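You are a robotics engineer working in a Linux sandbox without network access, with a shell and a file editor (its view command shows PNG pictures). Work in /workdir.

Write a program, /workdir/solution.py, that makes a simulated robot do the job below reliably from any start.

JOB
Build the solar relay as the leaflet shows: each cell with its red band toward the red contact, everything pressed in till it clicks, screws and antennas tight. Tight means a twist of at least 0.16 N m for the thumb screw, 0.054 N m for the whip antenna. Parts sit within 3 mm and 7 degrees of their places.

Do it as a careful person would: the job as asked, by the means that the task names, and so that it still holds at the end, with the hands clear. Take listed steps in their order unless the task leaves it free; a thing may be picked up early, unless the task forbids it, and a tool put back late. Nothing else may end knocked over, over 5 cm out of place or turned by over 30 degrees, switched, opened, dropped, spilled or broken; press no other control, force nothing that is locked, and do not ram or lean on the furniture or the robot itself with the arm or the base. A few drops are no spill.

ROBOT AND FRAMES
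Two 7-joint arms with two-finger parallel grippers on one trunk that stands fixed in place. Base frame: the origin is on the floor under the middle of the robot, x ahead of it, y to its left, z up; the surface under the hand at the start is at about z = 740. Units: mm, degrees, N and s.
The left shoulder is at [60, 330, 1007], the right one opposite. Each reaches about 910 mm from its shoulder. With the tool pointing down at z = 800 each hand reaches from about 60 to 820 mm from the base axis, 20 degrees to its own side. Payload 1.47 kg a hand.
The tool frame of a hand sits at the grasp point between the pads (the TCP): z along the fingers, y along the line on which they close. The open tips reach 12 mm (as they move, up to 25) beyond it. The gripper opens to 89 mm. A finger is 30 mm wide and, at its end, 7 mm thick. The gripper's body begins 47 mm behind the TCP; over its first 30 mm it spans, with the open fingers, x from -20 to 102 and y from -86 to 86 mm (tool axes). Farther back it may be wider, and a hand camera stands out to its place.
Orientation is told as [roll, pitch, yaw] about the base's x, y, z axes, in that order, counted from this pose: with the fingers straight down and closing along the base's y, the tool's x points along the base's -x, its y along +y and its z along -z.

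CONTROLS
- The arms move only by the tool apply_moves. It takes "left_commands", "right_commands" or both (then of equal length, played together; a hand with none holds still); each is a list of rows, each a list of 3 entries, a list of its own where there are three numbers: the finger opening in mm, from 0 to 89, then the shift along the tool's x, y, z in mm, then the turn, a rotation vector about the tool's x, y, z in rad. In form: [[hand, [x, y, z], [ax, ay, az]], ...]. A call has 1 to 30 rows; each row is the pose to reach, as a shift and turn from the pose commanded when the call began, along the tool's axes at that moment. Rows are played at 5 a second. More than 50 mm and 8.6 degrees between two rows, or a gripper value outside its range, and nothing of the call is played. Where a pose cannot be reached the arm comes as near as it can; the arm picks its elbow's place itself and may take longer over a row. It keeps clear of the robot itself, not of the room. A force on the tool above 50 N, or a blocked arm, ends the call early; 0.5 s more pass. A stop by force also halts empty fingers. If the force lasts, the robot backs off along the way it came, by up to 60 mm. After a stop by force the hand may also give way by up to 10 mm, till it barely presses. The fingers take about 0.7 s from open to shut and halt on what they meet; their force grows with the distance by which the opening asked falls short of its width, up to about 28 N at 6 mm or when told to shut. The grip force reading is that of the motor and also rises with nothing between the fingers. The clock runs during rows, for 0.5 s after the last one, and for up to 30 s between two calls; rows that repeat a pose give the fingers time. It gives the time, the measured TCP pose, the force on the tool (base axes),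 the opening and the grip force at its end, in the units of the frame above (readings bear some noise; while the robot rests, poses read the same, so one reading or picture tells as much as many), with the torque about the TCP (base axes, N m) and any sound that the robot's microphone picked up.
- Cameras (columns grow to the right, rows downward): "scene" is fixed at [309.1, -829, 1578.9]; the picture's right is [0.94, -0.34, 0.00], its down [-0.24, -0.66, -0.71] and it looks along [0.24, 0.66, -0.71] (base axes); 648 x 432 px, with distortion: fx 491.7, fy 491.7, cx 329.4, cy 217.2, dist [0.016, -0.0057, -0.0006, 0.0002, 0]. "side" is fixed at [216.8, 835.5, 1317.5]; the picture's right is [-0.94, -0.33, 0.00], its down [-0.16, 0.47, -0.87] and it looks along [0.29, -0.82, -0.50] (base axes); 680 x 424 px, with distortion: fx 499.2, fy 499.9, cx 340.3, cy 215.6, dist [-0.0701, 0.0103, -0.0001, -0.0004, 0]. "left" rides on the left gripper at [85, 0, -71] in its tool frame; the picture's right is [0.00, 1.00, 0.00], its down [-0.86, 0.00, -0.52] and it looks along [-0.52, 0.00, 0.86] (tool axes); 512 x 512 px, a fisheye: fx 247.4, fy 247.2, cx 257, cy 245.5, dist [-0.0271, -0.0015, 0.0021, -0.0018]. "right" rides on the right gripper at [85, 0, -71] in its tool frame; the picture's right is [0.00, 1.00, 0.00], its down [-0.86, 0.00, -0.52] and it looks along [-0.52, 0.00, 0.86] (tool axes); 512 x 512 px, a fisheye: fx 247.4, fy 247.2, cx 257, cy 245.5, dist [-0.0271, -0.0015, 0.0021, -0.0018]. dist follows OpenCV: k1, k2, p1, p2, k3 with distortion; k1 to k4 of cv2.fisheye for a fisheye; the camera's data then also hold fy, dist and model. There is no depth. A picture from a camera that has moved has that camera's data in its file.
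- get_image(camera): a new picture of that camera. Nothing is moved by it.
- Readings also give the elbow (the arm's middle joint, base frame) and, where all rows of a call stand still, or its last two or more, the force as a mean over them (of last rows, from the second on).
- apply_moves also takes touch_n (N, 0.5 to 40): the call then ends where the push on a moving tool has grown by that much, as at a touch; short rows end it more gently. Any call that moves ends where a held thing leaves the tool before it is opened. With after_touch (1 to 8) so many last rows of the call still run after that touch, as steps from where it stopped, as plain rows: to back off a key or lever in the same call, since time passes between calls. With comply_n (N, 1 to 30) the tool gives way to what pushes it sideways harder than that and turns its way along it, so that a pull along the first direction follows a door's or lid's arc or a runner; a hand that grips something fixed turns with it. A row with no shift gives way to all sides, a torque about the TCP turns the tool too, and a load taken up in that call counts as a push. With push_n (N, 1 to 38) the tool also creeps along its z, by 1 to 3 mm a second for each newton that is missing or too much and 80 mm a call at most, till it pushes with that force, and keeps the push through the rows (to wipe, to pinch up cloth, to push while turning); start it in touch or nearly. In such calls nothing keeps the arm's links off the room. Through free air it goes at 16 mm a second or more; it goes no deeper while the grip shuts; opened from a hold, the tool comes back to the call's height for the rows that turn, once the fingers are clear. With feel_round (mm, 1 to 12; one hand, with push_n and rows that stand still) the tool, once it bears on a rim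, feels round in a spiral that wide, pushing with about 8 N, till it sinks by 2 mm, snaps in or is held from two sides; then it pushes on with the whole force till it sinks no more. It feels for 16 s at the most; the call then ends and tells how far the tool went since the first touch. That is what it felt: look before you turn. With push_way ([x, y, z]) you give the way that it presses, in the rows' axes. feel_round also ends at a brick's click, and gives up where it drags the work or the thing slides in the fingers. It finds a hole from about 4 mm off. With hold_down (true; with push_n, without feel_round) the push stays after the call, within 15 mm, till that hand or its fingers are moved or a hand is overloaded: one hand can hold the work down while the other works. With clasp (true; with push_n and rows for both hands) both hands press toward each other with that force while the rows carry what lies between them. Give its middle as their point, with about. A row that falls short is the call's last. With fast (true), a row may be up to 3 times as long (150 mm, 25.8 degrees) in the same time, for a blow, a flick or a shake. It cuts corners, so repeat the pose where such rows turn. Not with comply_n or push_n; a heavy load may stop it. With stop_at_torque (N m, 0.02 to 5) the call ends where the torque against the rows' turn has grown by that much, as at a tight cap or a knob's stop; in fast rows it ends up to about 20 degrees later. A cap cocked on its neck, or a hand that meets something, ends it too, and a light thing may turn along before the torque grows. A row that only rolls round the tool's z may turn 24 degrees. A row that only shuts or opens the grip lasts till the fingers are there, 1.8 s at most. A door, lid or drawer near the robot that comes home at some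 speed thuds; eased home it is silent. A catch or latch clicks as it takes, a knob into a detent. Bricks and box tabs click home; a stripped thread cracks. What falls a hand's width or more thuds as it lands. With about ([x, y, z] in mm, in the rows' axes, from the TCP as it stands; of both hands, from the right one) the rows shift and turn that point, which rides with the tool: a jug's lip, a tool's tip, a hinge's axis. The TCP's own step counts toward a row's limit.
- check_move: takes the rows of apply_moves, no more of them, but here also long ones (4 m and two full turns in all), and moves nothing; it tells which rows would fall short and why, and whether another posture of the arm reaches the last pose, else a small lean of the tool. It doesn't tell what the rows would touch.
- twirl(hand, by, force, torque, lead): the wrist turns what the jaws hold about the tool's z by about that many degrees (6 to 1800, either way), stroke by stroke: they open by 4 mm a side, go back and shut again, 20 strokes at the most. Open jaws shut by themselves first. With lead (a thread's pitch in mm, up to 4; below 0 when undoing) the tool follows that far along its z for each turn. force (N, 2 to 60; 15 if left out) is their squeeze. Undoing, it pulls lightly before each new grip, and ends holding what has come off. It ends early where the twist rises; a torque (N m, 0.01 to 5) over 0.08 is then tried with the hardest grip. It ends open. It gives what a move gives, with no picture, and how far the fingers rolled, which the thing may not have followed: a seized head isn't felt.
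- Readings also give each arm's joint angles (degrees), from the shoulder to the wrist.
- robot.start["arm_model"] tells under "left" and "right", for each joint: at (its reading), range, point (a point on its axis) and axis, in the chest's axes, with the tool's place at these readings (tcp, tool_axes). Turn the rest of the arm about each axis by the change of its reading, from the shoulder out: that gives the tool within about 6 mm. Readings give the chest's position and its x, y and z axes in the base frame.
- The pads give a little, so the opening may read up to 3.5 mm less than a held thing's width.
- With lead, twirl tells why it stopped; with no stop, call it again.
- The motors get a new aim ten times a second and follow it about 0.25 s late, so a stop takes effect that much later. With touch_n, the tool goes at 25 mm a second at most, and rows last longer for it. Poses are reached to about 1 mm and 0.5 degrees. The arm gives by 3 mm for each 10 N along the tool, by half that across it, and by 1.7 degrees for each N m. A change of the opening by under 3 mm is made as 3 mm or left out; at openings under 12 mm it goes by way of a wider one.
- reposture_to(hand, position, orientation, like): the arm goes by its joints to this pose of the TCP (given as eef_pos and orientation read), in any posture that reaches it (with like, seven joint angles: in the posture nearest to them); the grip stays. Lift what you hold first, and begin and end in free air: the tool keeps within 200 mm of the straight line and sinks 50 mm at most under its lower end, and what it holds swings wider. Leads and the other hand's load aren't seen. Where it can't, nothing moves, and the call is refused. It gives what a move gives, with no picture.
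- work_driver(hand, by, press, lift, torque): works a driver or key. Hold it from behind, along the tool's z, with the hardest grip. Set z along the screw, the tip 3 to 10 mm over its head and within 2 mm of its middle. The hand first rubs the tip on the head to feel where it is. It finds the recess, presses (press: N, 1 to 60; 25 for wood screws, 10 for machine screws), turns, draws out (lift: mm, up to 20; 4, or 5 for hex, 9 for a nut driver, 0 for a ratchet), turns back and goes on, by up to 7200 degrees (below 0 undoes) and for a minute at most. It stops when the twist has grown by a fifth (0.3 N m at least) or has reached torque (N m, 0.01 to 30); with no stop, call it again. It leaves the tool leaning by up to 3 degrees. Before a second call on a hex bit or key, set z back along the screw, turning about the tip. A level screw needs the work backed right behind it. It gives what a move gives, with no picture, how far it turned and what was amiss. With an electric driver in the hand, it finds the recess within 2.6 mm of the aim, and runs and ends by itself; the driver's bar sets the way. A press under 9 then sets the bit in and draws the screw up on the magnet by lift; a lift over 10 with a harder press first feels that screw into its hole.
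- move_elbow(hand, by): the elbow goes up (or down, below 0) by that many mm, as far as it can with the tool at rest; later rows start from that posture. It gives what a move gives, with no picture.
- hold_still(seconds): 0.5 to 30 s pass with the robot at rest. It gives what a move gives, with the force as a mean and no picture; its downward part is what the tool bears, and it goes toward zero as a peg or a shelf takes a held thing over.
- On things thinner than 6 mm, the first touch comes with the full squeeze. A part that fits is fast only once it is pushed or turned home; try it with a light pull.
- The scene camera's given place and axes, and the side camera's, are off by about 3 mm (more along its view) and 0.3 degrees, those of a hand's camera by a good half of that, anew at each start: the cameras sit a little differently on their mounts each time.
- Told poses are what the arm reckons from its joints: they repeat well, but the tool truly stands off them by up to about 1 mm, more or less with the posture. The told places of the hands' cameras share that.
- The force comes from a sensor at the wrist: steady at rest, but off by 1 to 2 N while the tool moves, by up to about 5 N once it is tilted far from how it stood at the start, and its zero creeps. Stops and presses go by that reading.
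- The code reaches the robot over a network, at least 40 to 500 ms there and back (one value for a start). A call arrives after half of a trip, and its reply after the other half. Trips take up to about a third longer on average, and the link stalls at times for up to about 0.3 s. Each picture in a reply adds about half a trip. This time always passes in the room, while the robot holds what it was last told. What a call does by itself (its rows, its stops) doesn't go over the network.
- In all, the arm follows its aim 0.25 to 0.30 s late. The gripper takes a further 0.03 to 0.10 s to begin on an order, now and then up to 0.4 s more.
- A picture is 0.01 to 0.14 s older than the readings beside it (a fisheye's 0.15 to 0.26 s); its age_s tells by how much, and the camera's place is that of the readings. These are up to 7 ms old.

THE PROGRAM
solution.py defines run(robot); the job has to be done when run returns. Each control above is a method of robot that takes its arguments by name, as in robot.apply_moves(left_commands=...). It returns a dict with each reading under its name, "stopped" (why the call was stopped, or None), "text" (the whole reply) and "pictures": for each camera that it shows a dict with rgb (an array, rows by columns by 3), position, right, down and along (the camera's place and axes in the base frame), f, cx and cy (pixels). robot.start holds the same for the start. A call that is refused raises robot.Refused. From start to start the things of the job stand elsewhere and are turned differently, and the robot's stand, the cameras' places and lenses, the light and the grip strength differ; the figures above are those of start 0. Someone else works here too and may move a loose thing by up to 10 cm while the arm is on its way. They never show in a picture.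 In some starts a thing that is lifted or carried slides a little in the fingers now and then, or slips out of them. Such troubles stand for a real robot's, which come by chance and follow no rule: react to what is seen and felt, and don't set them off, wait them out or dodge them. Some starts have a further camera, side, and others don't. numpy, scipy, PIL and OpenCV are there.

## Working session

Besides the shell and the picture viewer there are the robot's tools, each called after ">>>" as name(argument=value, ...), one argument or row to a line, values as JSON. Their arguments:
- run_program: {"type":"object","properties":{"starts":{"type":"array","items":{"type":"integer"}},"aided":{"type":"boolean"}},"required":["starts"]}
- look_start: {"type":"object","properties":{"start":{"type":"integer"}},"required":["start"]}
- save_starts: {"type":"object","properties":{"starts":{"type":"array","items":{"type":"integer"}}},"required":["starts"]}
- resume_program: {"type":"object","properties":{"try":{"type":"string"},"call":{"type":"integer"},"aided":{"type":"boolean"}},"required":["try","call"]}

Start 0 reads:
time: 0.0
left_eef_pos: [414.7, 204.3, 1021.4]
left_orientation: [0.0, 0.0, -0.1]
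left_force: [0.0, 0.0, 0.2]
left_torque: [-0.01, 0.01, 0.0]
left_opening: 88.8
left_gripper_force: 0.0
left_joint angles: [38.0, -20.6, -16.0, 127.6, -5.9, 72.3, -155.3]
left_elbow: [25.3, 375.9, 1299.0]
right_eef_pos: [442.0, -137.1, 1038.8]
right_orientation: [0.0, 0.0, 0.0]
right_force: [0.0, 0.0, 0.1]
right_torque: [0.0, 0.0, 0.0]
right_opening: 88.8
right_gripper_force: 0.1
right_joint angles: [83.4, -16.4, -50.1, 115.4, -12.9, 75.6, -142.2]
right_elbow: [94.1, -385.2, 1298.1]
chest position: [0.1, 0.1, 1007.0]
chest axes: [[1.0, -0.0002, 0.0], [0.0002, 1.0, 0.0], [0.0, 0.0, 1.0]]
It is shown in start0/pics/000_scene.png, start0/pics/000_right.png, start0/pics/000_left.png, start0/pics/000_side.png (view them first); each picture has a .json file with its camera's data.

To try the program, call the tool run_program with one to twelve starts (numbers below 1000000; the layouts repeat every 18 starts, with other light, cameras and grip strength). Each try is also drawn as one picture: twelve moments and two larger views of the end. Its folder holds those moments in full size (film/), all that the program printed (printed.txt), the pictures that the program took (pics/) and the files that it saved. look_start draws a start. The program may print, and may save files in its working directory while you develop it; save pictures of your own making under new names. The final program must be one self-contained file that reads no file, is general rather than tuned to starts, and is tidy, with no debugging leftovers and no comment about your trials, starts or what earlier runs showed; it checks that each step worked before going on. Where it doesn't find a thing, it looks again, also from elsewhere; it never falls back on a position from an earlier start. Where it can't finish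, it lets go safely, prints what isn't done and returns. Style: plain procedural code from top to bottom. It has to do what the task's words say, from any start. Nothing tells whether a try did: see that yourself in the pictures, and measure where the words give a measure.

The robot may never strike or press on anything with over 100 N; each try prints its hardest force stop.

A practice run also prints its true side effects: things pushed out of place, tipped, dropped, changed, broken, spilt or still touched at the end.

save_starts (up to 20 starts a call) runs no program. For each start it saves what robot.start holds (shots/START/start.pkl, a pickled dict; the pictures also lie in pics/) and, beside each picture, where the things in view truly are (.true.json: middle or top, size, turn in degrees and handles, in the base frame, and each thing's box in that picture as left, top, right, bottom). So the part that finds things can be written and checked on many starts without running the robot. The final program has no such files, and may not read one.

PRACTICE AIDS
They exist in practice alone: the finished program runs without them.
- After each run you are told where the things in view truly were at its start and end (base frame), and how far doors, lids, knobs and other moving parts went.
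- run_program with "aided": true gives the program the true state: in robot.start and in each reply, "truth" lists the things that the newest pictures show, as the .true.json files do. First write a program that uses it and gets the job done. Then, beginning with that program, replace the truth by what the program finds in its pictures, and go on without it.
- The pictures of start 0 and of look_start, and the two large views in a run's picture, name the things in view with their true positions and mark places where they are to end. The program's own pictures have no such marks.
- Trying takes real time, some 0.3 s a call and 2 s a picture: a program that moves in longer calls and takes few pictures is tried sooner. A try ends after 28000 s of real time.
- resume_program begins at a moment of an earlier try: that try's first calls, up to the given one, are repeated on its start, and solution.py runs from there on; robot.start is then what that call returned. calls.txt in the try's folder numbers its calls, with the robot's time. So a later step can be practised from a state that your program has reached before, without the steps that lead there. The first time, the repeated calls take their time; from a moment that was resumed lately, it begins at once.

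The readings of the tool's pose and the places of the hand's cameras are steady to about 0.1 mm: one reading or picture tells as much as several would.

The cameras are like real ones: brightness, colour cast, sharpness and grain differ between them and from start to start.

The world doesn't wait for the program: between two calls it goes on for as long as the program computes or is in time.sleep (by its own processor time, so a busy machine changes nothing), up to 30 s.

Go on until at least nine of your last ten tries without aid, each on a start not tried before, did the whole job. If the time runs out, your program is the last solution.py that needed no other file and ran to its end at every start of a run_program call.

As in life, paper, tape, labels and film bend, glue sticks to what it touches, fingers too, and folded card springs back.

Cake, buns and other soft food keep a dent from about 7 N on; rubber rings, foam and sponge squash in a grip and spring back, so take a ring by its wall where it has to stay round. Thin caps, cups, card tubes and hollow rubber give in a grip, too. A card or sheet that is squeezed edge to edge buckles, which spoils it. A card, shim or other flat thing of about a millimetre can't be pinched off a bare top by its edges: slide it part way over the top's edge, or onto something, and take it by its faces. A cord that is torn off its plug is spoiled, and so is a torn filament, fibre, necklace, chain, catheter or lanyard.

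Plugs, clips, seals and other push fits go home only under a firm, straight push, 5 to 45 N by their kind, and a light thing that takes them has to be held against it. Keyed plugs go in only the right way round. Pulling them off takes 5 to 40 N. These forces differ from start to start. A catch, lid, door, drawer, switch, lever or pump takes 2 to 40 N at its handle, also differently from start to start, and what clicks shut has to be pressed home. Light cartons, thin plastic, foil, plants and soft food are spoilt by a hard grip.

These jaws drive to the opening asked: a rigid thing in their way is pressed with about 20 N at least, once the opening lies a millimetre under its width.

```bash
cd /workdir; ls -laR . | head -50; cat start0/pics/*.json; nproc; free -g; python3 --version
```

```text
.:
total 16
drwxr-xr-x  4 agent agent 4096 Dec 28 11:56 .
drwxr-xr-x 22 root  root  4096 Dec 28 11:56 ..
drwxr-xr-x  2 agent agent 4096 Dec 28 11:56 pics
drwxr-xr-x  3 agent agent 4096 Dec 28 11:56 start0

./pics:
total 8
drwxr-xr-x 2 agent agent 4096 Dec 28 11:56 .
drwxr-xr-x 4 agent agent 4096 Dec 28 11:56 ..

./start0:
total 12
drwxr-xr-x 3 agent agent 4096 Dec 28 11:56 .
drwxr-xr-x 4 agent agent 4096 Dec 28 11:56 ..
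drwxr-xr-x 2 agent agent 4096 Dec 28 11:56 pics

./start0/pics:
total 1512
drwxr-xr-x 2 agent agent   4096 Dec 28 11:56 .
drwxr-xr-x 3 agent agent   4096 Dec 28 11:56 ..
-rw-r--r-- 1 agent agent    272 Jan  1  1970 000_left.json
-rw-r--r-- 1 agent agent 341006 Jan  1  1970 000_left.png
-rw-r--r-- 1 agent agent    273 Jan  1  1970 000_right.json
-rw-r--r-- 1 agent agent 395198 Jan  1  1970 000_right.png
-rw-r--r-- 1 agent agent    274 Jan  1  1970 000_scene.json
-rw-r--r-- 1 agent agent 362657 Jan  1  1970 000_scene.png
-rw-r--r-- 1 agent agent    276 Jan  1  1970 000_side.json
-rw-r--r-- 1 agent agent 416838 Jan  1  1970 000_side.png
{"position": [329.5, 204.0, 1092.1], "right": [0.0019, 1.0, 0.0009], "down": [0.8561, -0.0021, 0.5168], "along": [0.5168, -0.0002, -0.8561], "f": 247.4, "cx": 257.0, "cy": 245.5, "fy": 247.2, "dist": [-0.0271, -0.0015, 0.0021, -0.0018], "model": "fisheye", "age_s": 0.199}{"position": [356.1, -138.4, 1110.4], "right": [0.0016, 1.0, 0.0008], "down": [0.8561, -0.0018, 0.5168], "along": [0.5168, -0.0002, -0.8561], "f": 247.4, "cx": 257.0, "cy": 245.5, "fy": 247.2, "dist": [-0.0271, -0.0015, 0.0021, -0.0018], "model": "fisheye", "age_s": 0.185}{"position": [309.1, -829.0, 1578.9], "right": [0.9388, -0.3445, 0.0], "down": [-0.244, -0.6647, -0.7061], "along": [0.2433, 0.6629, -0.7081], "f": 491.7, "cx": 329.4, "cy": 217.2, "fy": 491.7, "dist": [0.016, -0.0057, -0.0006, 0.0002, 0], "model": "radial", "age_s": 0.097}{"position": [216.8, 835.5, 1317.5], "right": [-0.9433, -0.3321, 0.0], "down": [-0.1649, 0.4684, -0.868], "along": [0.2882, -0.8187, -0.4966], "f": 499.2, "cx": 340.3, "cy": 215.6, "fy": 499.9, "dist": [-0.0701, 0.0103, -0.0001, -0.0004, 0], "model": "radial", "age_s": 0.042}2
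               total        used        free      shared  buff/cache   available
Mem:               3           0           3           0           0           3
Swap:              0           0           0
Python 3.13.15
```

View /workdir/start0/pics/000_scene.png

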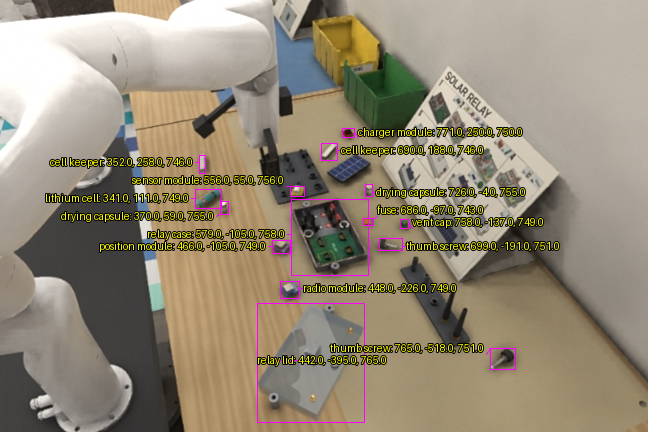

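View /workdir/start0/pics/000_right.png

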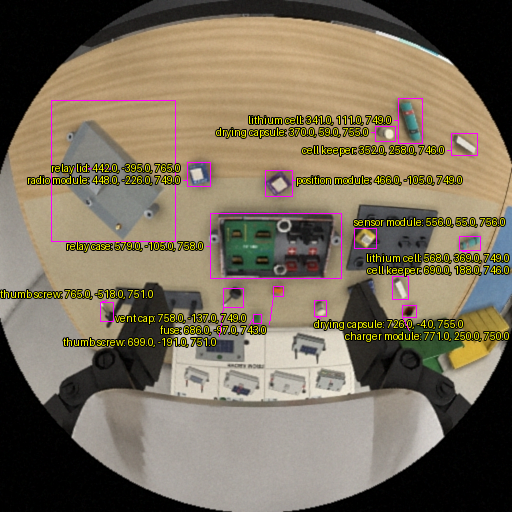

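View /workdir/start0/pics/000_left.png

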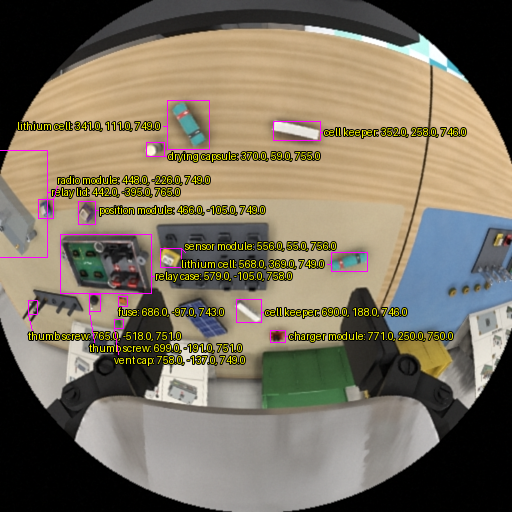

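View /workdir/start0/pics/000_side.png

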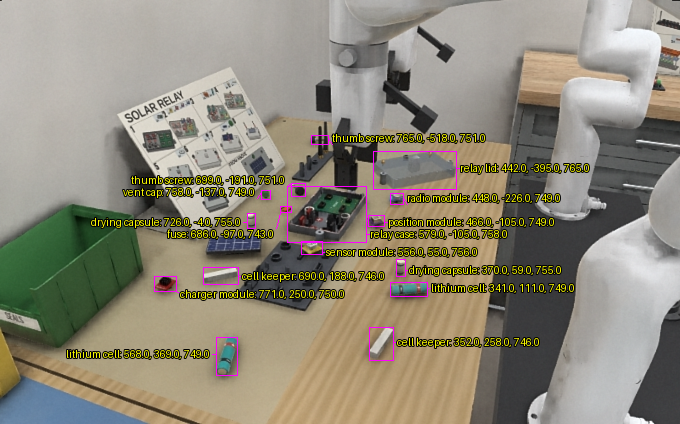

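>>> save_starts(
  starts=[0,1,2,3,4,5,6,7,8,9,10,11,12,13,14,15,16,17],
)

```text
shots/0: start.pkl, pics/000_scene.true.json, pics/000_right.true.json, pics/000_left.true.json, pics/000_side.true.json
shots/1: start.pkl, pics/000_scene.true.json, pics/000_right.true.json, pics/000_left.true.json, pics/000_side.true.json
shots/2: start.pkl, pics/000_scene.true.json, pics/000_right.true.json, pics/000_left.true.json, pics/000_side.true.json
shots/3: start.pkl, pics/000_scene.true.json, pics/000_right.true.json, pics/000_left.true.json, pics/000_side.true.json
shots/4: start.pkl, pics/000_scene.true.json, pics/000_right.true.json, pics/000_left.true.json, pics/000_side.true.json
shots/5: start.pkl, pics/000_scene.true.json, pics/000_right.true.json, pics/000_left.true.json, pics/000_side.true.json
shots/6: start.pkl, pics/000_scene.true.json, pics/000_right.true.json, pics/000_left.true.json, pics/000_side.true.json
shots/7: start.pkl, pics/000_scene.true.json, pics/000_right.true.json, pics/000_left.true.json, pics/000_side.true.json
shots/8: start.pkl, pics/000_scene.true.json, pics/000_right.true.json, pics/000_left.true.json, pics/000_side.true.json
shots/9: start.pkl, pics/000_scene.true.json, pics/000_right.true.json, pics/000_left.true.json, pics/000_side.true.json
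shots/10: start.pkl, pics/000_scene.true.json, pics/000_right.true.json, pics/000_left.true.json, pics/000_side.true.json
shots/11: start.pkl, pics/000_scene.true.json, pics/000_right.true.json, pics/000_left.true.json, pics/000_side.true.json
shots/12: start.pkl, pics/000_scene.true.json, pics/000_right.true.json, pics/000_left.true.json, pics/000_side.true.json
shots/13: start.pkl, pics/000_scene.true.json, pics/000_right.true.json, pics/000_left.true.json, pics/000_side.true.json
shots/14: start.pkl, pics/000_scene.true.json, pics/000_right.true.json, pics/000_left.true.json, pics/000_side.true.json
shots/15: start.pkl, pics/000_scene.true.json, pics/000_right.true.json, pics/000_left.true.json, pics/000_side.true.json
shots/16: start.pkl, pics/000_scene.true.json, pics/000_right.true.json, pics/000_left.true.json, pics/000_side.true.json
shots/17: start.pkl, pics/000_scene.true.json, pics/000_right.true.json, pics/000_left.true.json, pics/000_side.true.json
```

```bash
cd /workdir; ls shots/0 shots/0/pics; cat shots/0/pics/000_scene.true.json; echo; python3 -c "
import pickle
d=pickle.load(open('shots/0/start.pkl','rb'))
for k,v in d.items():
    if k=='pictures':
        for c,p in v.items(): print(c,{a:(b if a!='rgb' else b.shape) for a,b in p.items()})
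    else: print(k,repr(v))
"; pip list 2>/dev/null
```

```text
shots/0:
pics
start.pkl

shots/0/pics:
000_left.json
000_left.png
000_left.true.json
000_right.json
000_right.png
000_right.true.json
000_scene.json
000_scene.png
000_scene.true.json
000_side.json
000_side.png
000_side.true.json
{"time_s": 0.0, "things": [{"name": "relay case", "centre": [579.0, -105.0, 758.0], "size": [223.0, 120.0, 36.0], "yaw": -91.0, "tilt": 0, "foot_top_z": [740.0, 776.0], "box": [291, 199, 368, 275]}, {"name": "drying capsule", "centre": [726.0, -4.0, 755.0], "size": [16.0, 16.0, 30.0], "yaw": -20.0, "tilt": 0, "foot_top_z": [740.0, 770.0], "box": [365, 184, 372, 196]}, {"name": "drying capsule", "centre": [370.0, 59.0, 755.0], "size": [16.0, 16.0, 30.0], "yaw": 119.0, "tilt": 0, "foot_top_z": [740.0, 770.0], "box": [220, 201, 228, 214]}, {"name": "relay lid", "centre": [442.0, -395.0, 765.0], "size": [222.0, 120.0, 50.0], "yaw": -138.0, "tilt": 0, "foot_top_z": [740.0, 790.0], "box": [257, 303, 364, 422]}, {"name": "radio module", "centre": [448.0, -226.0, 749.0], "size": [28.0, 32.0, 19.0], "yaw": 101.0, "tilt": 0, "foot_top_z": [740.0, 759.0], "box": [280, 281, 299, 298]}, {"name": "position module", "centre": [466.0, -105.0, 749.0], "size": [28.0, 32.0, 19.0], "yaw": 38.0, "tilt": 0, "foot_top_z": [740.0, 759.0], "box": [272, 240, 290, 253]}, {"name": "charger module", "centre": [771.0, 250.0, 750.0], "size": [28.0, 32.0, 20.0], "yaw": -180.0, "tilt": 0, "foot_top_z": [740.0, 760.0], "box": [342, 128, 354, 137]}, {"name": "sensor module", "centre": [556.0, 55.0, 756.0], "size": [28.0, 32.0, 20.0], "yaw": 149.0, "tilt": 0, "foot_top_z": [746.0, 766.0], "box": [290, 186, 304, 196]}, {"name": "lithium cell", "centre": [568.0, 369.0, 749.0], "size": [18.0, 65.0, 18.0], "yaw": -163.0, "tilt":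 0, "foot_top_z": [740.0, 758.0]}, {"name": "lithium cell", "centre": [341.0, 111.0, 749.0], "size": [18.0, 65.0, 18.0], "yaw": 117.0, "tilt": 0, "foot_top_z": [740.0, 758.0], "box": [195, 189, 221, 208]}, {"name": "fuse", "centre": [686.0, -97.0, 743.0], "size": [19.0, 6.0, 20.0], "yaw": -105.0, "tilt": 90, "foot_top_z": [740.0, 746.0], "box": [363, 218, 373, 225]}, {"name": "cell keeper", "centre": [352.0, 258.0, 746.0], "size": [62.0, 13.0, 12.0], "yaw": 80.0, "tilt": 0, "foot_top_z": [740.0, 752.0], "box": [199, 155, 205, 173]}, {"name": "cell keeper", "centre": [690.0, 188.0, 746.0], "size": [62.0, 13.0, 12.0], "yaw": -140.0, "tilt": 0, "foot_top_z": [740.0, 752.0], "box": [321, 143, 337, 160]}, {"name": "thumb screw", "centre": [765.0, -518.0, 751.0], "size": [23.0, 23.0, 52.0], "yaw": -166.0, "tilt": 90, "foot_top_z": [740.0, 763.0], "box": [490, 348, 515, 369]}, {"name": "thumb screw", "centre": [699.0, -191.0, 751.0], "size": [23.0, 23.0, 52.0], "yaw": -37.0, "tilt": 90, "foot_top_z": [740.0, 763.0], "box": [379, 238, 402, 250]}, {"name": "vent cap", "centre": [758.0, -137.0, 749.0], "size": [19.0, 19.0, 18.0], "yaw": -108.0, "tilt": 0, "foot_top_z": [740.0, 758.0], "box": [400, 219, 408, 228]}]}
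stopped None
text 'time: 0.0\nleft_eef_pos: [414.7, 204.3, 1021.4]\nleft_orientation: [0.0, 0.0, -0.1]\nleft_force: [0.0, 0.0, 0.2]\nleft_torque: [-0.01, 0.01, 0.0]\nleft_opening: 88.8\nleft_gripper_force: 0.0\nleft_joint angles: [38.0, -20.6, -16.0, 127.6, -5.9, 72.3, -155.3]\nleft_elbow: [25.3, 375.9, 1299.0]\nright_eef_pos: [442.0, -137.1, 1038.8]\nright_orientation: [0.0, 0.0, 0.0]\nright_force: [0.0, 0.0, 0.1]\nright_torque: [0.0, 0.0, 0.0]\nright_opening: 88.8\nright_gripper_force: 0.1\nright_joint angles: [83.4, -16.4, -50.1, 115.4, -12.9, 75.6, -142.2]\nright_elbow: [94.1, -385.2, 1298.1]\nchest position: [0.1, 0.1, 1007.0]\nchest axes: [[1.0, -0.0002, 0.0], [0.0002, 1.0, 0.0], [0.0, 0.0, 1.0]]'
time 0.0
left_eef_pos [414.7, 204.3, 1021.4]
left_orientation [0.0, 0.0, -0.1]
left_force [0.0, 0.0, 0.2]
left_torque [-0.01, 0.01, 0.0]
left_opening 88.8
left_gripper_force 0.0
left_joint angles [38.0, -20.6, -16.0, 127.6, -5.9, 72.3, -155.3]
left_elbow [25.3, 375.9, 1299.0]
right_eef_pos [442.0, -137.1, 1038.8]
right_orientation [0.0, 0.0, 0.0]
right_force [0.0, 0.0, 0.1]
right_torque [0.0, 0.0, 0.0]
right_opening 88.8
right_gripper_force 0.1
right_joint angles [83.4, -16.4, -50.1, 115.4, -12.9, 75.6, -142.2]
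right_elbow [94.1, -385.2, 1298.1]
chest position [0.1, 0.1, 1007.0]
chest axes [[1.0, -0.0002, 0.0], [0.0002, 1.0, 0.0], [0.0, 0.0, 1.0]]
scene {'position': array([ 309.1, -829. , 1578.9]), 'right': array([ 0.9388, -0.3445,  0.    ]), 'down': array([-0.244 , -0.6647, -0.7061]), 'along': array([ 0.2433,  0.6629, -0.7081]), 'f': 491.7, 'cx': 329.4, 'cy': 217.2, 'fy': 491.7, 'dist': array([ 0.016 , -0.0057, -0.0006,  0.0002,  0.    ]), 'model': 'radial', 'age_s': 0.097, 'rgb': (432, 648, 3)}
right {'position': array([ 356.1, -138.4, 1110.4]), 'right': array([1.6e-03, 1.0e+00, 8.0e-04]), 'down': array([ 0.8561, -0.0018,  0.5168]), 'along': array([ 5.168e-01, -2.000e-04, -8.561e-01]), 'f': 247.4, 'cx': 257.0, 'cy': 245.5, 'fy': 247.2, 'dist': array([-0.0271, -0.0015,  0.0021, -0.0018]), 'model': 'fisheye', 'age_s': 0.185, 'rgb': (512, 512, 3)}
left {'position': array([ 329.5,  204. , 1092.1]), 'right': array([1.9e-03, 1.0e+00, 9.0e-04]), 'down': array([ 0.8561, -0.0021,  0.5168]), 'along': array([ 5.168e-01, -2.000e-04, -8.561e-01]), 'f': 247.4, 'cx': 257.0, 'cy': 245.5, 'fy': 247.2, 'dist': array([-0.0271, -0.0015,  0.0021, -0.0018]), 'model': 'fisheye', 'age_s': 0.199, 'rgb': (512, 512, 3)}
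side {'position': array([ 216.8,  835.5, 1317.5]), 'right': array([-0.9433, -0.3321,  0.    ]), 'down': array([-0.1649,  0.4684, -0.868 ]), 'along': array([ 0.2882, -0.8187, -0.4966]), 'f': 499.2, 'cx': 340.3, 'cy': 215.6, 'fy': 499.9, 'dist': array([-0.0701,  0.0103, -0.0001, -0.0004,  0.    ]), 'model': 'radial', 'age_s': 0.042, 'rgb': (424, 680, 3)}
arm_model {'left': {'at': [38.04, -20.58, -16.04, 127.64, -5.85, 72.3, -155.29], 'range': [[-175.0, 175.0], [-116.0, 118.0], [-175.0, 175.0], [-3.0, 181.0], [-175.0, 175.0], [-95.0, 178.0], [-175.0, 175.0]], 'point': [[60.0, 330.0, 0.0], [60.0, 330.0, 0.0], [-21.1, 393.5, 274.3], [25.0, 375.8, 292.0], [345.9, 236.4, 261.3], [345.9, 236.4, 261.3], [414.9, 204.6, 164.3]], 'axis': [[0.0, 0.0, -1.0], [0.6162, 0.7876, 0.0], [0.2769, -0.2166, -0.9362], [0.3886, 0.9163, -0.0971], [-0.865, 0.3991, 0.3042], [0.4189, 0.908, 0.0], [0.0002, -0.0001, 1.0]], 'slides': [False, False, False, False, False, False, False], 'tcp': [414.9, 204.6, 14.5], 'tool_axes': [[-1.0, 0.0009, 0.0002], [0.0009, 1.0, 0.0001], [-0.0002, 0.0001, -1.0]]}, 'right': {'at': [83.37, -16.36, -50.05, 115.43, -12.89, 75.6, -142.22], 'range': [[-175.0, 175.0], [-116.0, 118.0], [-175.0, 175.0], [-3.0, 181.0], [-175.0, 175.0], [-95.0, 178.0], [-175.0, 175.0]], 'point': [[60.0, -330.0, 0.0], [60.0, -330.0, 0.0], [50.5, -412.0, 281.1], [94.2, -384.5, 290.6], [381.9, -183.6, 278.6], [381.9, -183.6, 278.6], [442.0, -137.1, 181.6]], 'axis': [[0.0, 0.0, 1.0], [-0.9933, 0.1155, 0.0], [-0.0325, -0.2798, 0.9595], [-0.5529, 0.8048, 0.216], [0.7659, 0.5929, -0.2487], [-0.6122, 0.7907, -0.0001], [0.0, -0.0001, -1.0]], 'slides': [False, False, False, False, False, False, False], 'tcp': [442.0, -137.1, 31.8], 'tool_axes': [[-1.0, 0.0006, 0.0], [0.0006, 1.0, -0.0001], [0.0, -0.0001,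 -1.0]]}}
```

```bash
cd /workdir; python3 -c "
import json,glob
for s in range(18):
    seen={}
    for f in sorted(glob.glob(f'shots/{s}/pics/*.true.json')):
        for t in json.load(open(f))['things']:
            t.pop('box',None)
            seen[(t['name'],tuple(t.get('centre',t.get('top',[]))))]=t
    print('---',s,[f.split('_')[-1] for f in glob.glob(f'shots/{s}/pics/*.png')])
    if s<4:
      for k,t in sorted(seen.items()): print('  ',t)
    else: print(sorted(k[0] for k in seen))
"; python3 -c "import numpy,scipy,cv2,PIL;print(numpy.__version__,scipy.__version__,cv2.__version__,PIL.__version__)"; python3 -c "import torch" ; python3 -c "import sklearn"; python3 -c "import matplotlib"; which gcc g++ cc clang; lscpu | head -20
```

```text
--- 0 ['scene.png', 'left.png', 'right.png', 'side.png']
   {'name': 'cell keeper', 'centre': [352.0, 258.0, 746.0], 'size': [62.0, 13.0, 12.0], 'yaw': 80.0, 'tilt': 0, 'foot_top_z': [740.0, 752.0]}
   {'name': 'cell keeper', 'centre': [690.0, 188.0, 746.0], 'size': [62.0, 13.0, 12.0], 'yaw': -140.0, 'tilt': 0, 'foot_top_z': [740.0, 752.0]}
   {'name': 'charger module', 'centre': [771.0, 250.0, 750.0], 'size': [28.0, 32.0, 20.0], 'yaw': -180.0, 'tilt': 0, 'foot_top_z': [740.0, 760.0]}
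   {'name': 'drying capsule', 'centre': [370.0, 59.0, 755.0], 'size': [16.0, 16.0, 30.0], 'yaw': 119.0, 'tilt': 0, 'foot_top_z': [740.0, 770.0]}
   {'name': 'drying capsule', 'centre': [726.0, -4.0, 755.0], 'size': [16.0, 16.0, 30.0], 'yaw': -20.0, 'tilt': 0, 'foot_top_z': [740.0, 770.0]}
   {'name': 'fuse', 'centre': [686.0, -97.0, 743.0], 'size': [19.0, 6.0, 20.0], 'yaw': -105.0, 'tilt': 90, 'foot_top_z': [740.0, 746.0]}
   {'name': 'lithium cell', 'centre': [341.0, 111.0, 749.0], 'size': [18.0, 65.0, 18.0], 'yaw': 117.0, 'tilt': 0, 'foot_top_z': [740.0, 758.0]}
   {'name': 'lithium cell', 'centre': [568.0, 369.0, 749.0], 'size': [18.0, 65.0, 18.0], 'yaw': -163.0, 'tilt': 0, 'foot_top_z': [740.0, 758.0]}
   {'name': 'position module', 'centre': [466.0, -105.0, 749.0], 'size': [28.0, 32.0, 19.0], 'yaw': 38.0, 'tilt': 0, 'foot_top_z': [740.0, 759.0]}
   {'name': 'radio module', 'centre': [448.0, -226.0, 749.0], 'size': [28.0, 32.0, 19.0], 'yaw': 101.0, 'tilt': 0, 'foot_top_z': [740.0, 759.0]}
   {'name': 'relay case', 'centre': [579.0, -105.0, 758.0], 'size': [223.0, 120.0, 36.0], 'yaw': -91.0, 'tilt': 0, 'foot_top_z': [740.0, 776.0]}
   {'name': 'relay lid', 'centre': [442.0, -395.0, 765.0], 'size': [222.0, 120.0, 50.0], 'yaw': -138.0, 'tilt': 0, 'foot_top_z': [740.0, 790.0]}
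   {'name': 'sensor module', 'centre': [556.0, 55.0, 756.0], 'size': [28.0, 32.0, 20.0], 'yaw': 149.0, 'tilt': 0, 'foot_top_z': [746.0, 766.0]}
   {'name': 'thumb screw', 'centre': [699.0, -191.0, 751.0], 'size': [23.0, 23.0, 52.0], 'yaw': -37.0, 'tilt': 90, 'foot_top_z': [740.0, 763.0]}
   {'name': 'thumb screw', 'centre': [765.0, -518.0, 751.0], 'size': [23.0, 23.0, 52.0], 'yaw': -166.0, 'tilt': 90, 'foot_top_z': [740.0, 763.0]}
   {'name': 'vent cap', 'centre': [758.0, -137.0, 749.0], 'size': [19.0, 19.0, 18.0], 'yaw': -108.0, 'tilt': 0, 'foot_top_z': [740.0, 758.0]}
--- 1 ['scene.png', 'left.png', 'right.png', 'side.png']
   {'name': 'cell keeper', 'centre': [428.0, -13.0, 746.0], 'size': [62.0, 13.0, 12.0], 'yaw': 111.0, 'tilt': 0, 'foot_top_z': [740.0, 752.0]}
   {'name': 'cell keeper', 'centre': [631.0, -89.0, 746.0], 'size': [62.0, 13.0, 12.0], 'yaw': 91.0, 'tilt': 0, 'foot_top_z': [740.0, 752.0]}
   {'name': 'charger module', 'centre': [557.0, 254.0, 750.0], 'size': [28.0, 32.0, 20.0], 'yaw': -91.0, 'tilt': 0, 'foot_top_z': [740.0, 760.0]}
   {'name': 'drying capsule', 'centre': [668.0, -179.0, 755.0], 'size': [16.0, 16.0, 30.0], 'yaw': -58.0, 'tilt': 0, 'foot_top_z': [740.0, 770.0]}
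   {'name': 'drying capsule', 'centre': [680.0, -50.0, 755.0], 'size': [16.0, 16.0, 30.0], 'yaw': -109.0, 'tilt': 0, 'foot_top_z': [740.0, 770.0]}
   {'name': 'fuse', 'centre': [589.0, -245.0, 743.0], 'size': [19.0, 6.0, 20.0], 'yaw': 134.0, 'tilt': 90, 'foot_top_z': [740.0, 746.0]}
   {'name': 'lithium cell', 'centre': [722.0, 7.0, 749.0], 'size': [18.0, 65.0, 18.0], 'yaw': -84.0, 'tilt': 0, 'foot_top_z': [740.0, 758.0]}
   {'name': 'lithium cell', 'centre': [742.0, 230.0, 749.0], 'size': [18.0, 65.0, 18.0], 'yaw': -176.0, 'tilt': 0, 'foot_top_z': [740.0, 758.0]}
   {'name': 'position module', 'centre': [365.0, 22.0, 749.0], 'size': [28.0, 32.0, 19.0], 'yaw': -108.0, 'tilt': 0, 'foot_top_z': [740.0, 759.0]}
   {'name': 'radio module', 'centre': [427.0, 123.0, 749.0], 'size': [28.0, 32.0, 19.0], 'yaw': -127.0, 'tilt': 0, 'foot_top_z': [740.0, 759.0]}
   {'name': 'relay case', 'centre': [429.0, -157.0, 758.0], 'size': [223.0, 120.0, 36.0], 'yaw': 22.0, 'tilt': 0, 'foot_top_z': [740.0, 776.0]}
   {'name': 'relay lid', 'centre': [542.0, -390.0, 765.0], 'size': [222.0, 120.0, 50.0], 'yaw': 85.0, 'tilt': 0, 'foot_top_z': [740.0, 790.0]}
   {'name': 'sensor module', 'centre': [509.0, 232.0, 750.0], 'size': [28.0, 32.0, 20.0], 'yaw': 172.0, 'tilt': 0, 'foot_top_z': [740.0, 760.0]}
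   {'name': 'thumb screw', 'centre': [617.0, -625.0, 751.0], 'size': [23.0, 23.0, 52.0], 'yaw': -98.0, 'tilt': 90, 'foot_top_z': [740.0, 763.0]}
   {'name': 'thumb screw', 'centre': [697.0, -119.0, 751.0], 'size': [23.0, 23.0, 52.0], 'yaw': 63.0, 'tilt': 90, 'foot_top_z': [740.0, 763.0]}
   {'name': 'vent cap', 'centre': [654.0, -570.0, 749.0], 'size': [19.0, 19.0, 18.0], 'yaw': 159.0, 'tilt': 0, 'foot_top_z': [740.0, 758.0]}
--- 2 ['scene.png', 'left.png', 'right.png', 'side.png']
   {'name': 'cell keeper', 'centre': [386.0, 124.0, 746.0], 'size': [62.0, 13.0, 12.0], 'yaw': 155.0, 'tilt': 0, 'foot_top_z': [740.0, 752.0]}
   {'name': 'cell keeper', 'centre': [402.0, 32.0, 746.0], 'size': [62.0, 13.0, 12.0], 'yaw': -149.0, 'tilt': 0, 'foot_top_z': [740.0, 752.0]}
   {'name': 'charger module', 'centre': [754.0, 82.0, 750.0], 'size': [28.0, 32.0, 20.0], 'yaw': -174.0, 'tilt': 0, 'foot_top_z': [740.0, 760.0]}
   {'name': 'drying capsule', 'centre': [537.0, -305.0, 755.0], 'size': [16.0, 16.0, 30.0], 'yaw': -24.0, 'tilt': 0, 'foot_top_z': [740.0, 770.0]}
   {'name': 'drying capsule', 'centre': [753.0, -187.0, 755.0], 'size': [16.0, 16.0, 30.0], 'yaw': -87.0, 'tilt': 0, 'foot_top_z': [740.0, 770.0]}
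   {'name': 'fuse', 'centre': [544.0, -44.0, 749.0], 'size': [19.0, 6.0, 20.0], 'yaw': 16.0, 'tilt': 90, 'foot_top_z': [746.0, 752.0]}
   {'name': 'lithium cell', 'centre': [463.0, 127.0, 749.0], 'size': [18.0, 65.0, 18.0], 'yaw': -39.0, 'tilt': 86, 'foot_top_z': [739.0, 759.0]}
   {'name': 'lithium cell', 'centre': [626.0, 106.0, 749.0], 'size': [18.0, 65.0, 18.0], 'yaw': 108.0, 'tilt': 0, 'foot_top_z': [740.0, 758.0]}
   {'name': 'position module', 'centre': [502.0, -403.0, 749.0], 'size': [28.0, 32.0, 19.0], 'yaw': -154.0, 'tilt': 0, 'foot_top_z': [740.0, 759.0]}
   {'name': 'radio module', 'centre': [613.0, 161.0, 749.0], 'size': [28.0, 32.0, 19.0], 'yaw': -124.0, 'tilt': 0, 'foot_top_z': [740.0, 759.0]}
   {'name': 'relay case', 'centre': [627.0, -243.0, 758.0], 'size': [223.0, 120.0, 36.0], 'yaw': 89.0, 'tilt': 0, 'foot_top_z': [740.0, 776.0]}
   {'name': 'relay lid', 'centre': [378.0, -448.0, 765.0], 'size': [222.0, 120.0, 50.0], 'yaw': 78.0, 'tilt': 0, 'foot_top_z': [740.0, 790.0]}
   {'name': 'sensor module', 'centre': [489.0, -175.0, 750.0], 'size': [28.0, 32.0, 20.0], 'yaw': 68.0, 'tilt': 0, 'foot_top_z': [740.0, 760.0]}
   {'name': 'thumb screw', 'centre': [747.0, -499.0, 751.0], 'size': [23.0, 23.0, 52.0], 'yaw': -62.0, 'tilt': 68, 'foot_top_z': [731.0, 772.0]}
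   {'name': 'thumb screw', 'centre': [867.0, -601.0, 751.0], 'size': [23.0, 23.0, 52.0], 'yaw': 44.0, 'tilt': 90, 'foot_top_z': [740.0, 763.0]}
   {'name': 'vent cap', 'centre': [548.0, -550.0, 749.0], 'size': [19.0, 19.0, 18.0], 'yaw': 12.0, 'tilt': 0, 'foot_top_z': [740.0, 758.0]}
--- 3 ['scene.png', 'left.png', 'right.png', 'side.png']
   {'name': 'cell keeper', 'centre': [720.0, 210.0, 746.0], 'size': [62.0, 13.0, 12.0], 'yaw': 129.0, 'tilt': 0, 'foot_top_z': [740.0, 752.0]}
   {'name': 'cell keeper', 'centre': [730.0, 24.0, 746.0], 'size': [62.0, 13.0, 12.0], 'yaw': 4.0, 'tilt': 0, 'foot_top_z': [740.0, 752.0]}
   {'name': 'charger module', 'centre': [667.0, -134.0, 750.0], 'size': [28.0, 32.0, 20.0], 'yaw': 59.0, 'tilt': 0, 'foot_top_z': [740.0, 760.0]}
   {'name': 'drying capsule', 'centre': [436.0, 120.0, 755.0], 'size': [16.0, 16.0, 30.0], 'yaw': 21.0, 'tilt': 0, 'foot_top_z': [740.0, 770.0]}
   {'name': 'drying capsule', 'centre': [653.0, -59.0, 755.0], 'size': [16.0, 16.0, 30.0], 'yaw': -178.0, 'tilt': 0, 'foot_top_z': [740.0, 770.0]}
   {'name': 'fuse', 'centre': [434.0, -10.0, 743.0], 'size': [19.0, 6.0, 20.0], 'yaw': -180.0, 'tilt': 90, 'foot_top_z': [740.0, 746.0]}
   {'name': 'lithium cell', 'centre': [599.0, 261.0, 749.0], 'size': [18.0, 65.0, 18.0], 'yaw': -98.0, 'tilt': 128, 'foot_top_z': [736.0, 762.0]}
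   {'name': 'lithium cell', 'centre': [683.0, 330.0, 749.0], 'size': [18.0, 65.0, 18.0], 'yaw': -114.0, 'tilt': 0, 'foot_top_z': [740.0, 758.0]}
   {'name': 'position module', 'centre': [371.0, 57.0, 749.0], 'size': [28.0, 32.0, 19.0], 'yaw': 86.0, 'tilt': 0, 'foot_top_z': [740.0, 759.0]}
   {'name': 'radio module', 'centre': [704.0, -25.0, 749.0], 'size': [28.0, 32.0, 19.0], 'yaw': 41.0, 'tilt': 0, 'foot_top_z': [740.0, 759.0]}
   {'name': 'relay case', 'centre': [448.0, -171.0, 758.0], 'size': [223.0, 120.0, 36.0], 'yaw': 84.0, 'tilt': 0, 'foot_top_z': [740.0, 776.0]}
   {'name': 'relay lid', 'centre': [546.0, -462.0, 765.0], 'size': [222.0, 120.0, 50.0], 'yaw': -101.0, 'tilt': 0, 'foot_top_z': [740.0, 790.0]}
   {'name': 'sensor module', 'centre': [862.0, 117.0, 750.0], 'size': [28.0, 32.0, 20.0], 'yaw': -52.0, 'tilt': 0, 'foot_top_z': [740.0, 760.0]}
   {'name': 'thumb screw', 'centre': [572.0, -179.0, 751.0], 'size': [23.0, 23.0, 52.0], 'yaw': -20.0, 'tilt': 90, 'foot_top_z': [740.0, 763.0]}
   {'name': 'thumb screw', 'centre': [609.0, -112.0, 751.0], 'size': [23.0, 23.0, 52.0], 'yaw': -111.0, 'tilt': 90, 'foot_top_z': [740.0, 763.0]}
   {'name': 'vent cap', 'centre': [728.0, -529.0, 749.0], 'size': [19.0, 19.0, 18.0], 'yaw': 51.0, 'tilt': 0, 'foot_top_z': [740.0, 758.0]}
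--- 4 ['scene.png', 'left.png', 'right.png', 'side.png']
['cell keeper', 'cell keeper', 'charger module', 'drying capsule', 'drying capsule', 'fuse', 'lithium cell', 'lithium cell', 'position module', 'radio module', 'relay case', 'relay lid', 'sensor module', 'thumb screw', 'thumb screw', 'vent cap']
--- 5 ['scene.png', 'left.png', 'right.png', 'side.png']
['cell keeper', 'cell keeper', 'charger module', 'drying capsule', 'drying capsule', 'fuse', 'lithium cell', 'lithium cell', 'position module', 'radio module', 'relay case', 'relay lid', 'sensor module', 'thumb screw', 'thumb screw', 'vent cap']
--- 6 ['scene.png', 'left.png', 'right.png', 'side.png']
['cell keeper', 'cell keeper', 'charger module', 'drying capsule', 'drying capsule', 'fuse', 'lithium cell', 'lithium cell', 'position module', 'radio module', 'relay case', 'relay lid', 'sensor module', 'thumb screw', 'thumb screw', 'vent cap']
--- 7 ['scene.png', 'left.png', 'right.png', 'side.png']
['cell keeper', 'cell keeper', 'charger module', 'drying capsule', 'drying capsule', 'fuse', 'lithium cell', 'lithium cell', 'position module', 'radio module', 'relay case', 'relay lid', 'sensor module', 'thumb screw', 'thumb screw', 'vent cap']
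--- 8 ['scene.png', 'left.png', 'right.png', 'side.png']
['cell keeper', 'cell keeper', 'charger module', 'drying capsule', 'drying capsule', 'fuse', 'lithium cell', 'lithium cell', 'position module', 'radio module', 'relay case', 'relay lid', 'sensor module', 'thumb screw', 'thumb screw', 'vent cap']
--- 9 ['scene.png', 'left.png', 'right.png', 'side.png']
['cell keeper', 'cell keeper', 'charger module', 'drying capsule', 'drying capsule', 'fuse', 'lithium cell', 'lithium cell', 'position module', 'radio module', 'relay case', 'relay lid', 'sensor module', 'thumb screw', 'thumb screw', 'vent cap']
--- 10 ['scene.png', 'left.png', 'right.png', 'side.png']
['cell keeper', 'cell keeper', 'charger module', 'drying capsule', 'drying capsule', 'fuse', 'lithium cell', 'lithium cell', 'position module', 'radio module', 'relay case', 'relay lid', 'sensor module', 'thumb screw', 'thumb screw', 'vent cap']
--- 11 ['scene.png', 'left.png', 'right.png', 'side.png']
['cell keeper', 'cell keeper', 'charger module', 'drying capsule', 'drying capsule', 'fuse', 'lithium cell', 'lithium cell', 'position module', 'radio module', 'relay case', 'relay lid', 'sensor module', 'thumb screw', 'thumb screw', 'vent cap']
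--- 12 ['scene.png', 'left.png', 'right.png', 'side.png']
['cell keeper', 'cell keeper', 'charger module', 'drying capsule', 'drying capsule', 'fuse', 'lithium cell', 'lithium cell', 'position module', 'radio module', 'relay case', 'relay lid', 'sensor module', 'thumb screw', 'thumb screw', 'vent cap']
--- 13 ['scene.png', 'left.png', 'right.png', 'side.png']
['cell keeper', 'cell keeper', 'charger module', 'drying capsule', 'drying capsule', 'fuse', 'lithium cell', 'lithium cell', 'position module', 'radio module', 'relay case', 'relay lid', 'sensor module', 'thumb screw', 'thumb screw', 'vent cap']
--- 14 ['scene.png', 'left.png', 'right.png', 'side.png']
['cell keeper', 'cell keeper', 'charger module', 'drying capsule', 'drying capsule', 'fuse', 'lithium cell', 'lithium cell', 'position module', 'radio module', 'relay case', 'relay lid', 'sensor module', 'thumb screw', 'thumb screw', 'vent cap']
--- 15 ['scene.png', 'left.png', 'right.png', 'side.png']
['cell keeper', 'cell keeper', 'charger module', 'drying capsule', 'drying capsule', 'fuse', 'lithium cell', 'lithium cell', 'position module', 'radio module', 'relay case', 'relay lid', 'sensor module', 'thumb screw', 'thumb screw', 'vent cap']
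--- 16 ['scene.png', 'left.png', 'right.png', 'side.png']
['cell keeper', 'cell keeper', 'charger module', 'drying capsule', 'drying capsule', 'fuse', 'lithium cell', 'lithium cell', 'position module', 'radio module', 'relay case', 'relay lid', 'sensor module', 'thumb screw', 'thumb screw', 'vent cap']
--- 17 ['scene.png', 'left.png', 'right.png', 'side.png']
['cell keeper', 'cell keeper', 'charger module', 'drying capsule', 'drying capsule', 'fuse', 'lithium cell', 'lithium cell', 'position module', 'radio module', 'relay case', 'relay lid', 'sensor module', 'thumb screw', 'thumb screw', 'vent cap']
2.3.5 1.16.1 4.12.0 12.3.0Traceback (most recent call last):
  File "<string>", line 1, in <module>
    import torch
ModuleNotFoundError: No module named 'torch'
Traceback (most recent call last):
  File "<string>", line 1, in <module>
    import sklearn
ModuleNotFoundError: No module named 'sklearn'
Traceback (most recent call last):
  File "<string>", line 1, in <module>
    import matplotlib
ModuleNotFoundError: No module named 'matplotlib'
which: no gcc in (/usr/local/sbin:/usr/local/bin:/usr/sbin:/usr/bin:/sbin:/bin)
which: no g++ in (/usr/local/sbin:/usr/local/bin:/usr/sbin:/usr/bin:/sbin:/bin)
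which: no cc in (/usr/local/sbin:/usr/local/bin:/usr/sbin:/usr/bin:/sbin:/bin)
which: no clang in (/usr/local/sbin:/usr/local/bin:/usr/sbin:/usr/bin:/sbin:/bin)
bash: lscpu: command not found
```

>>> look_start(
  start=1,
)

```text
time: 0.0
left_eef_pos: [446.6, 240.9, 1012.4]
left_orientation: [0.0, -0.1, -0.1]
left_force: [0.1, 0.0, -0.1]
left_torque: [0.0, 0.01, 0.0]
left_opening: 88.9
left_gripper_force: 0.1
left_joint angles: [76.3, -28.5, -53.0, 124.5, -23.3, 74.8, -146.8]
left_elbow: [74.1, 449.0, 1279.8]
right_eef_pos: [436.9, -152.3, 1032.4]
right_orientation: [0.0, 0.0, 0.0]
right_force: [0.1, -0.2, -0.1]
right_torque: [0.03, 0.01, 0.0]
right_opening: 88.9
right_gripper_force: 0.2
right_joint angles: [83.2, -20.1, -50.2, 118.4, -15.8, 75.3, -141.1]
right_elbow: [92.0, -403.3, 1294.0]
chest position: [0.0, -0.0, 1007.0]
chest axes: [[1.0, -0.0002, 0.0], [0.0002, 1.0, 0.0], [0.0, 0.0, 1.0]]
pictures: runs/002_start1/pics/000_scene.png, runs/002_start1/pics/000_right.png, runs/002_start1/pics/000_left.png, runs/002_start1/pics/000_side.png
```

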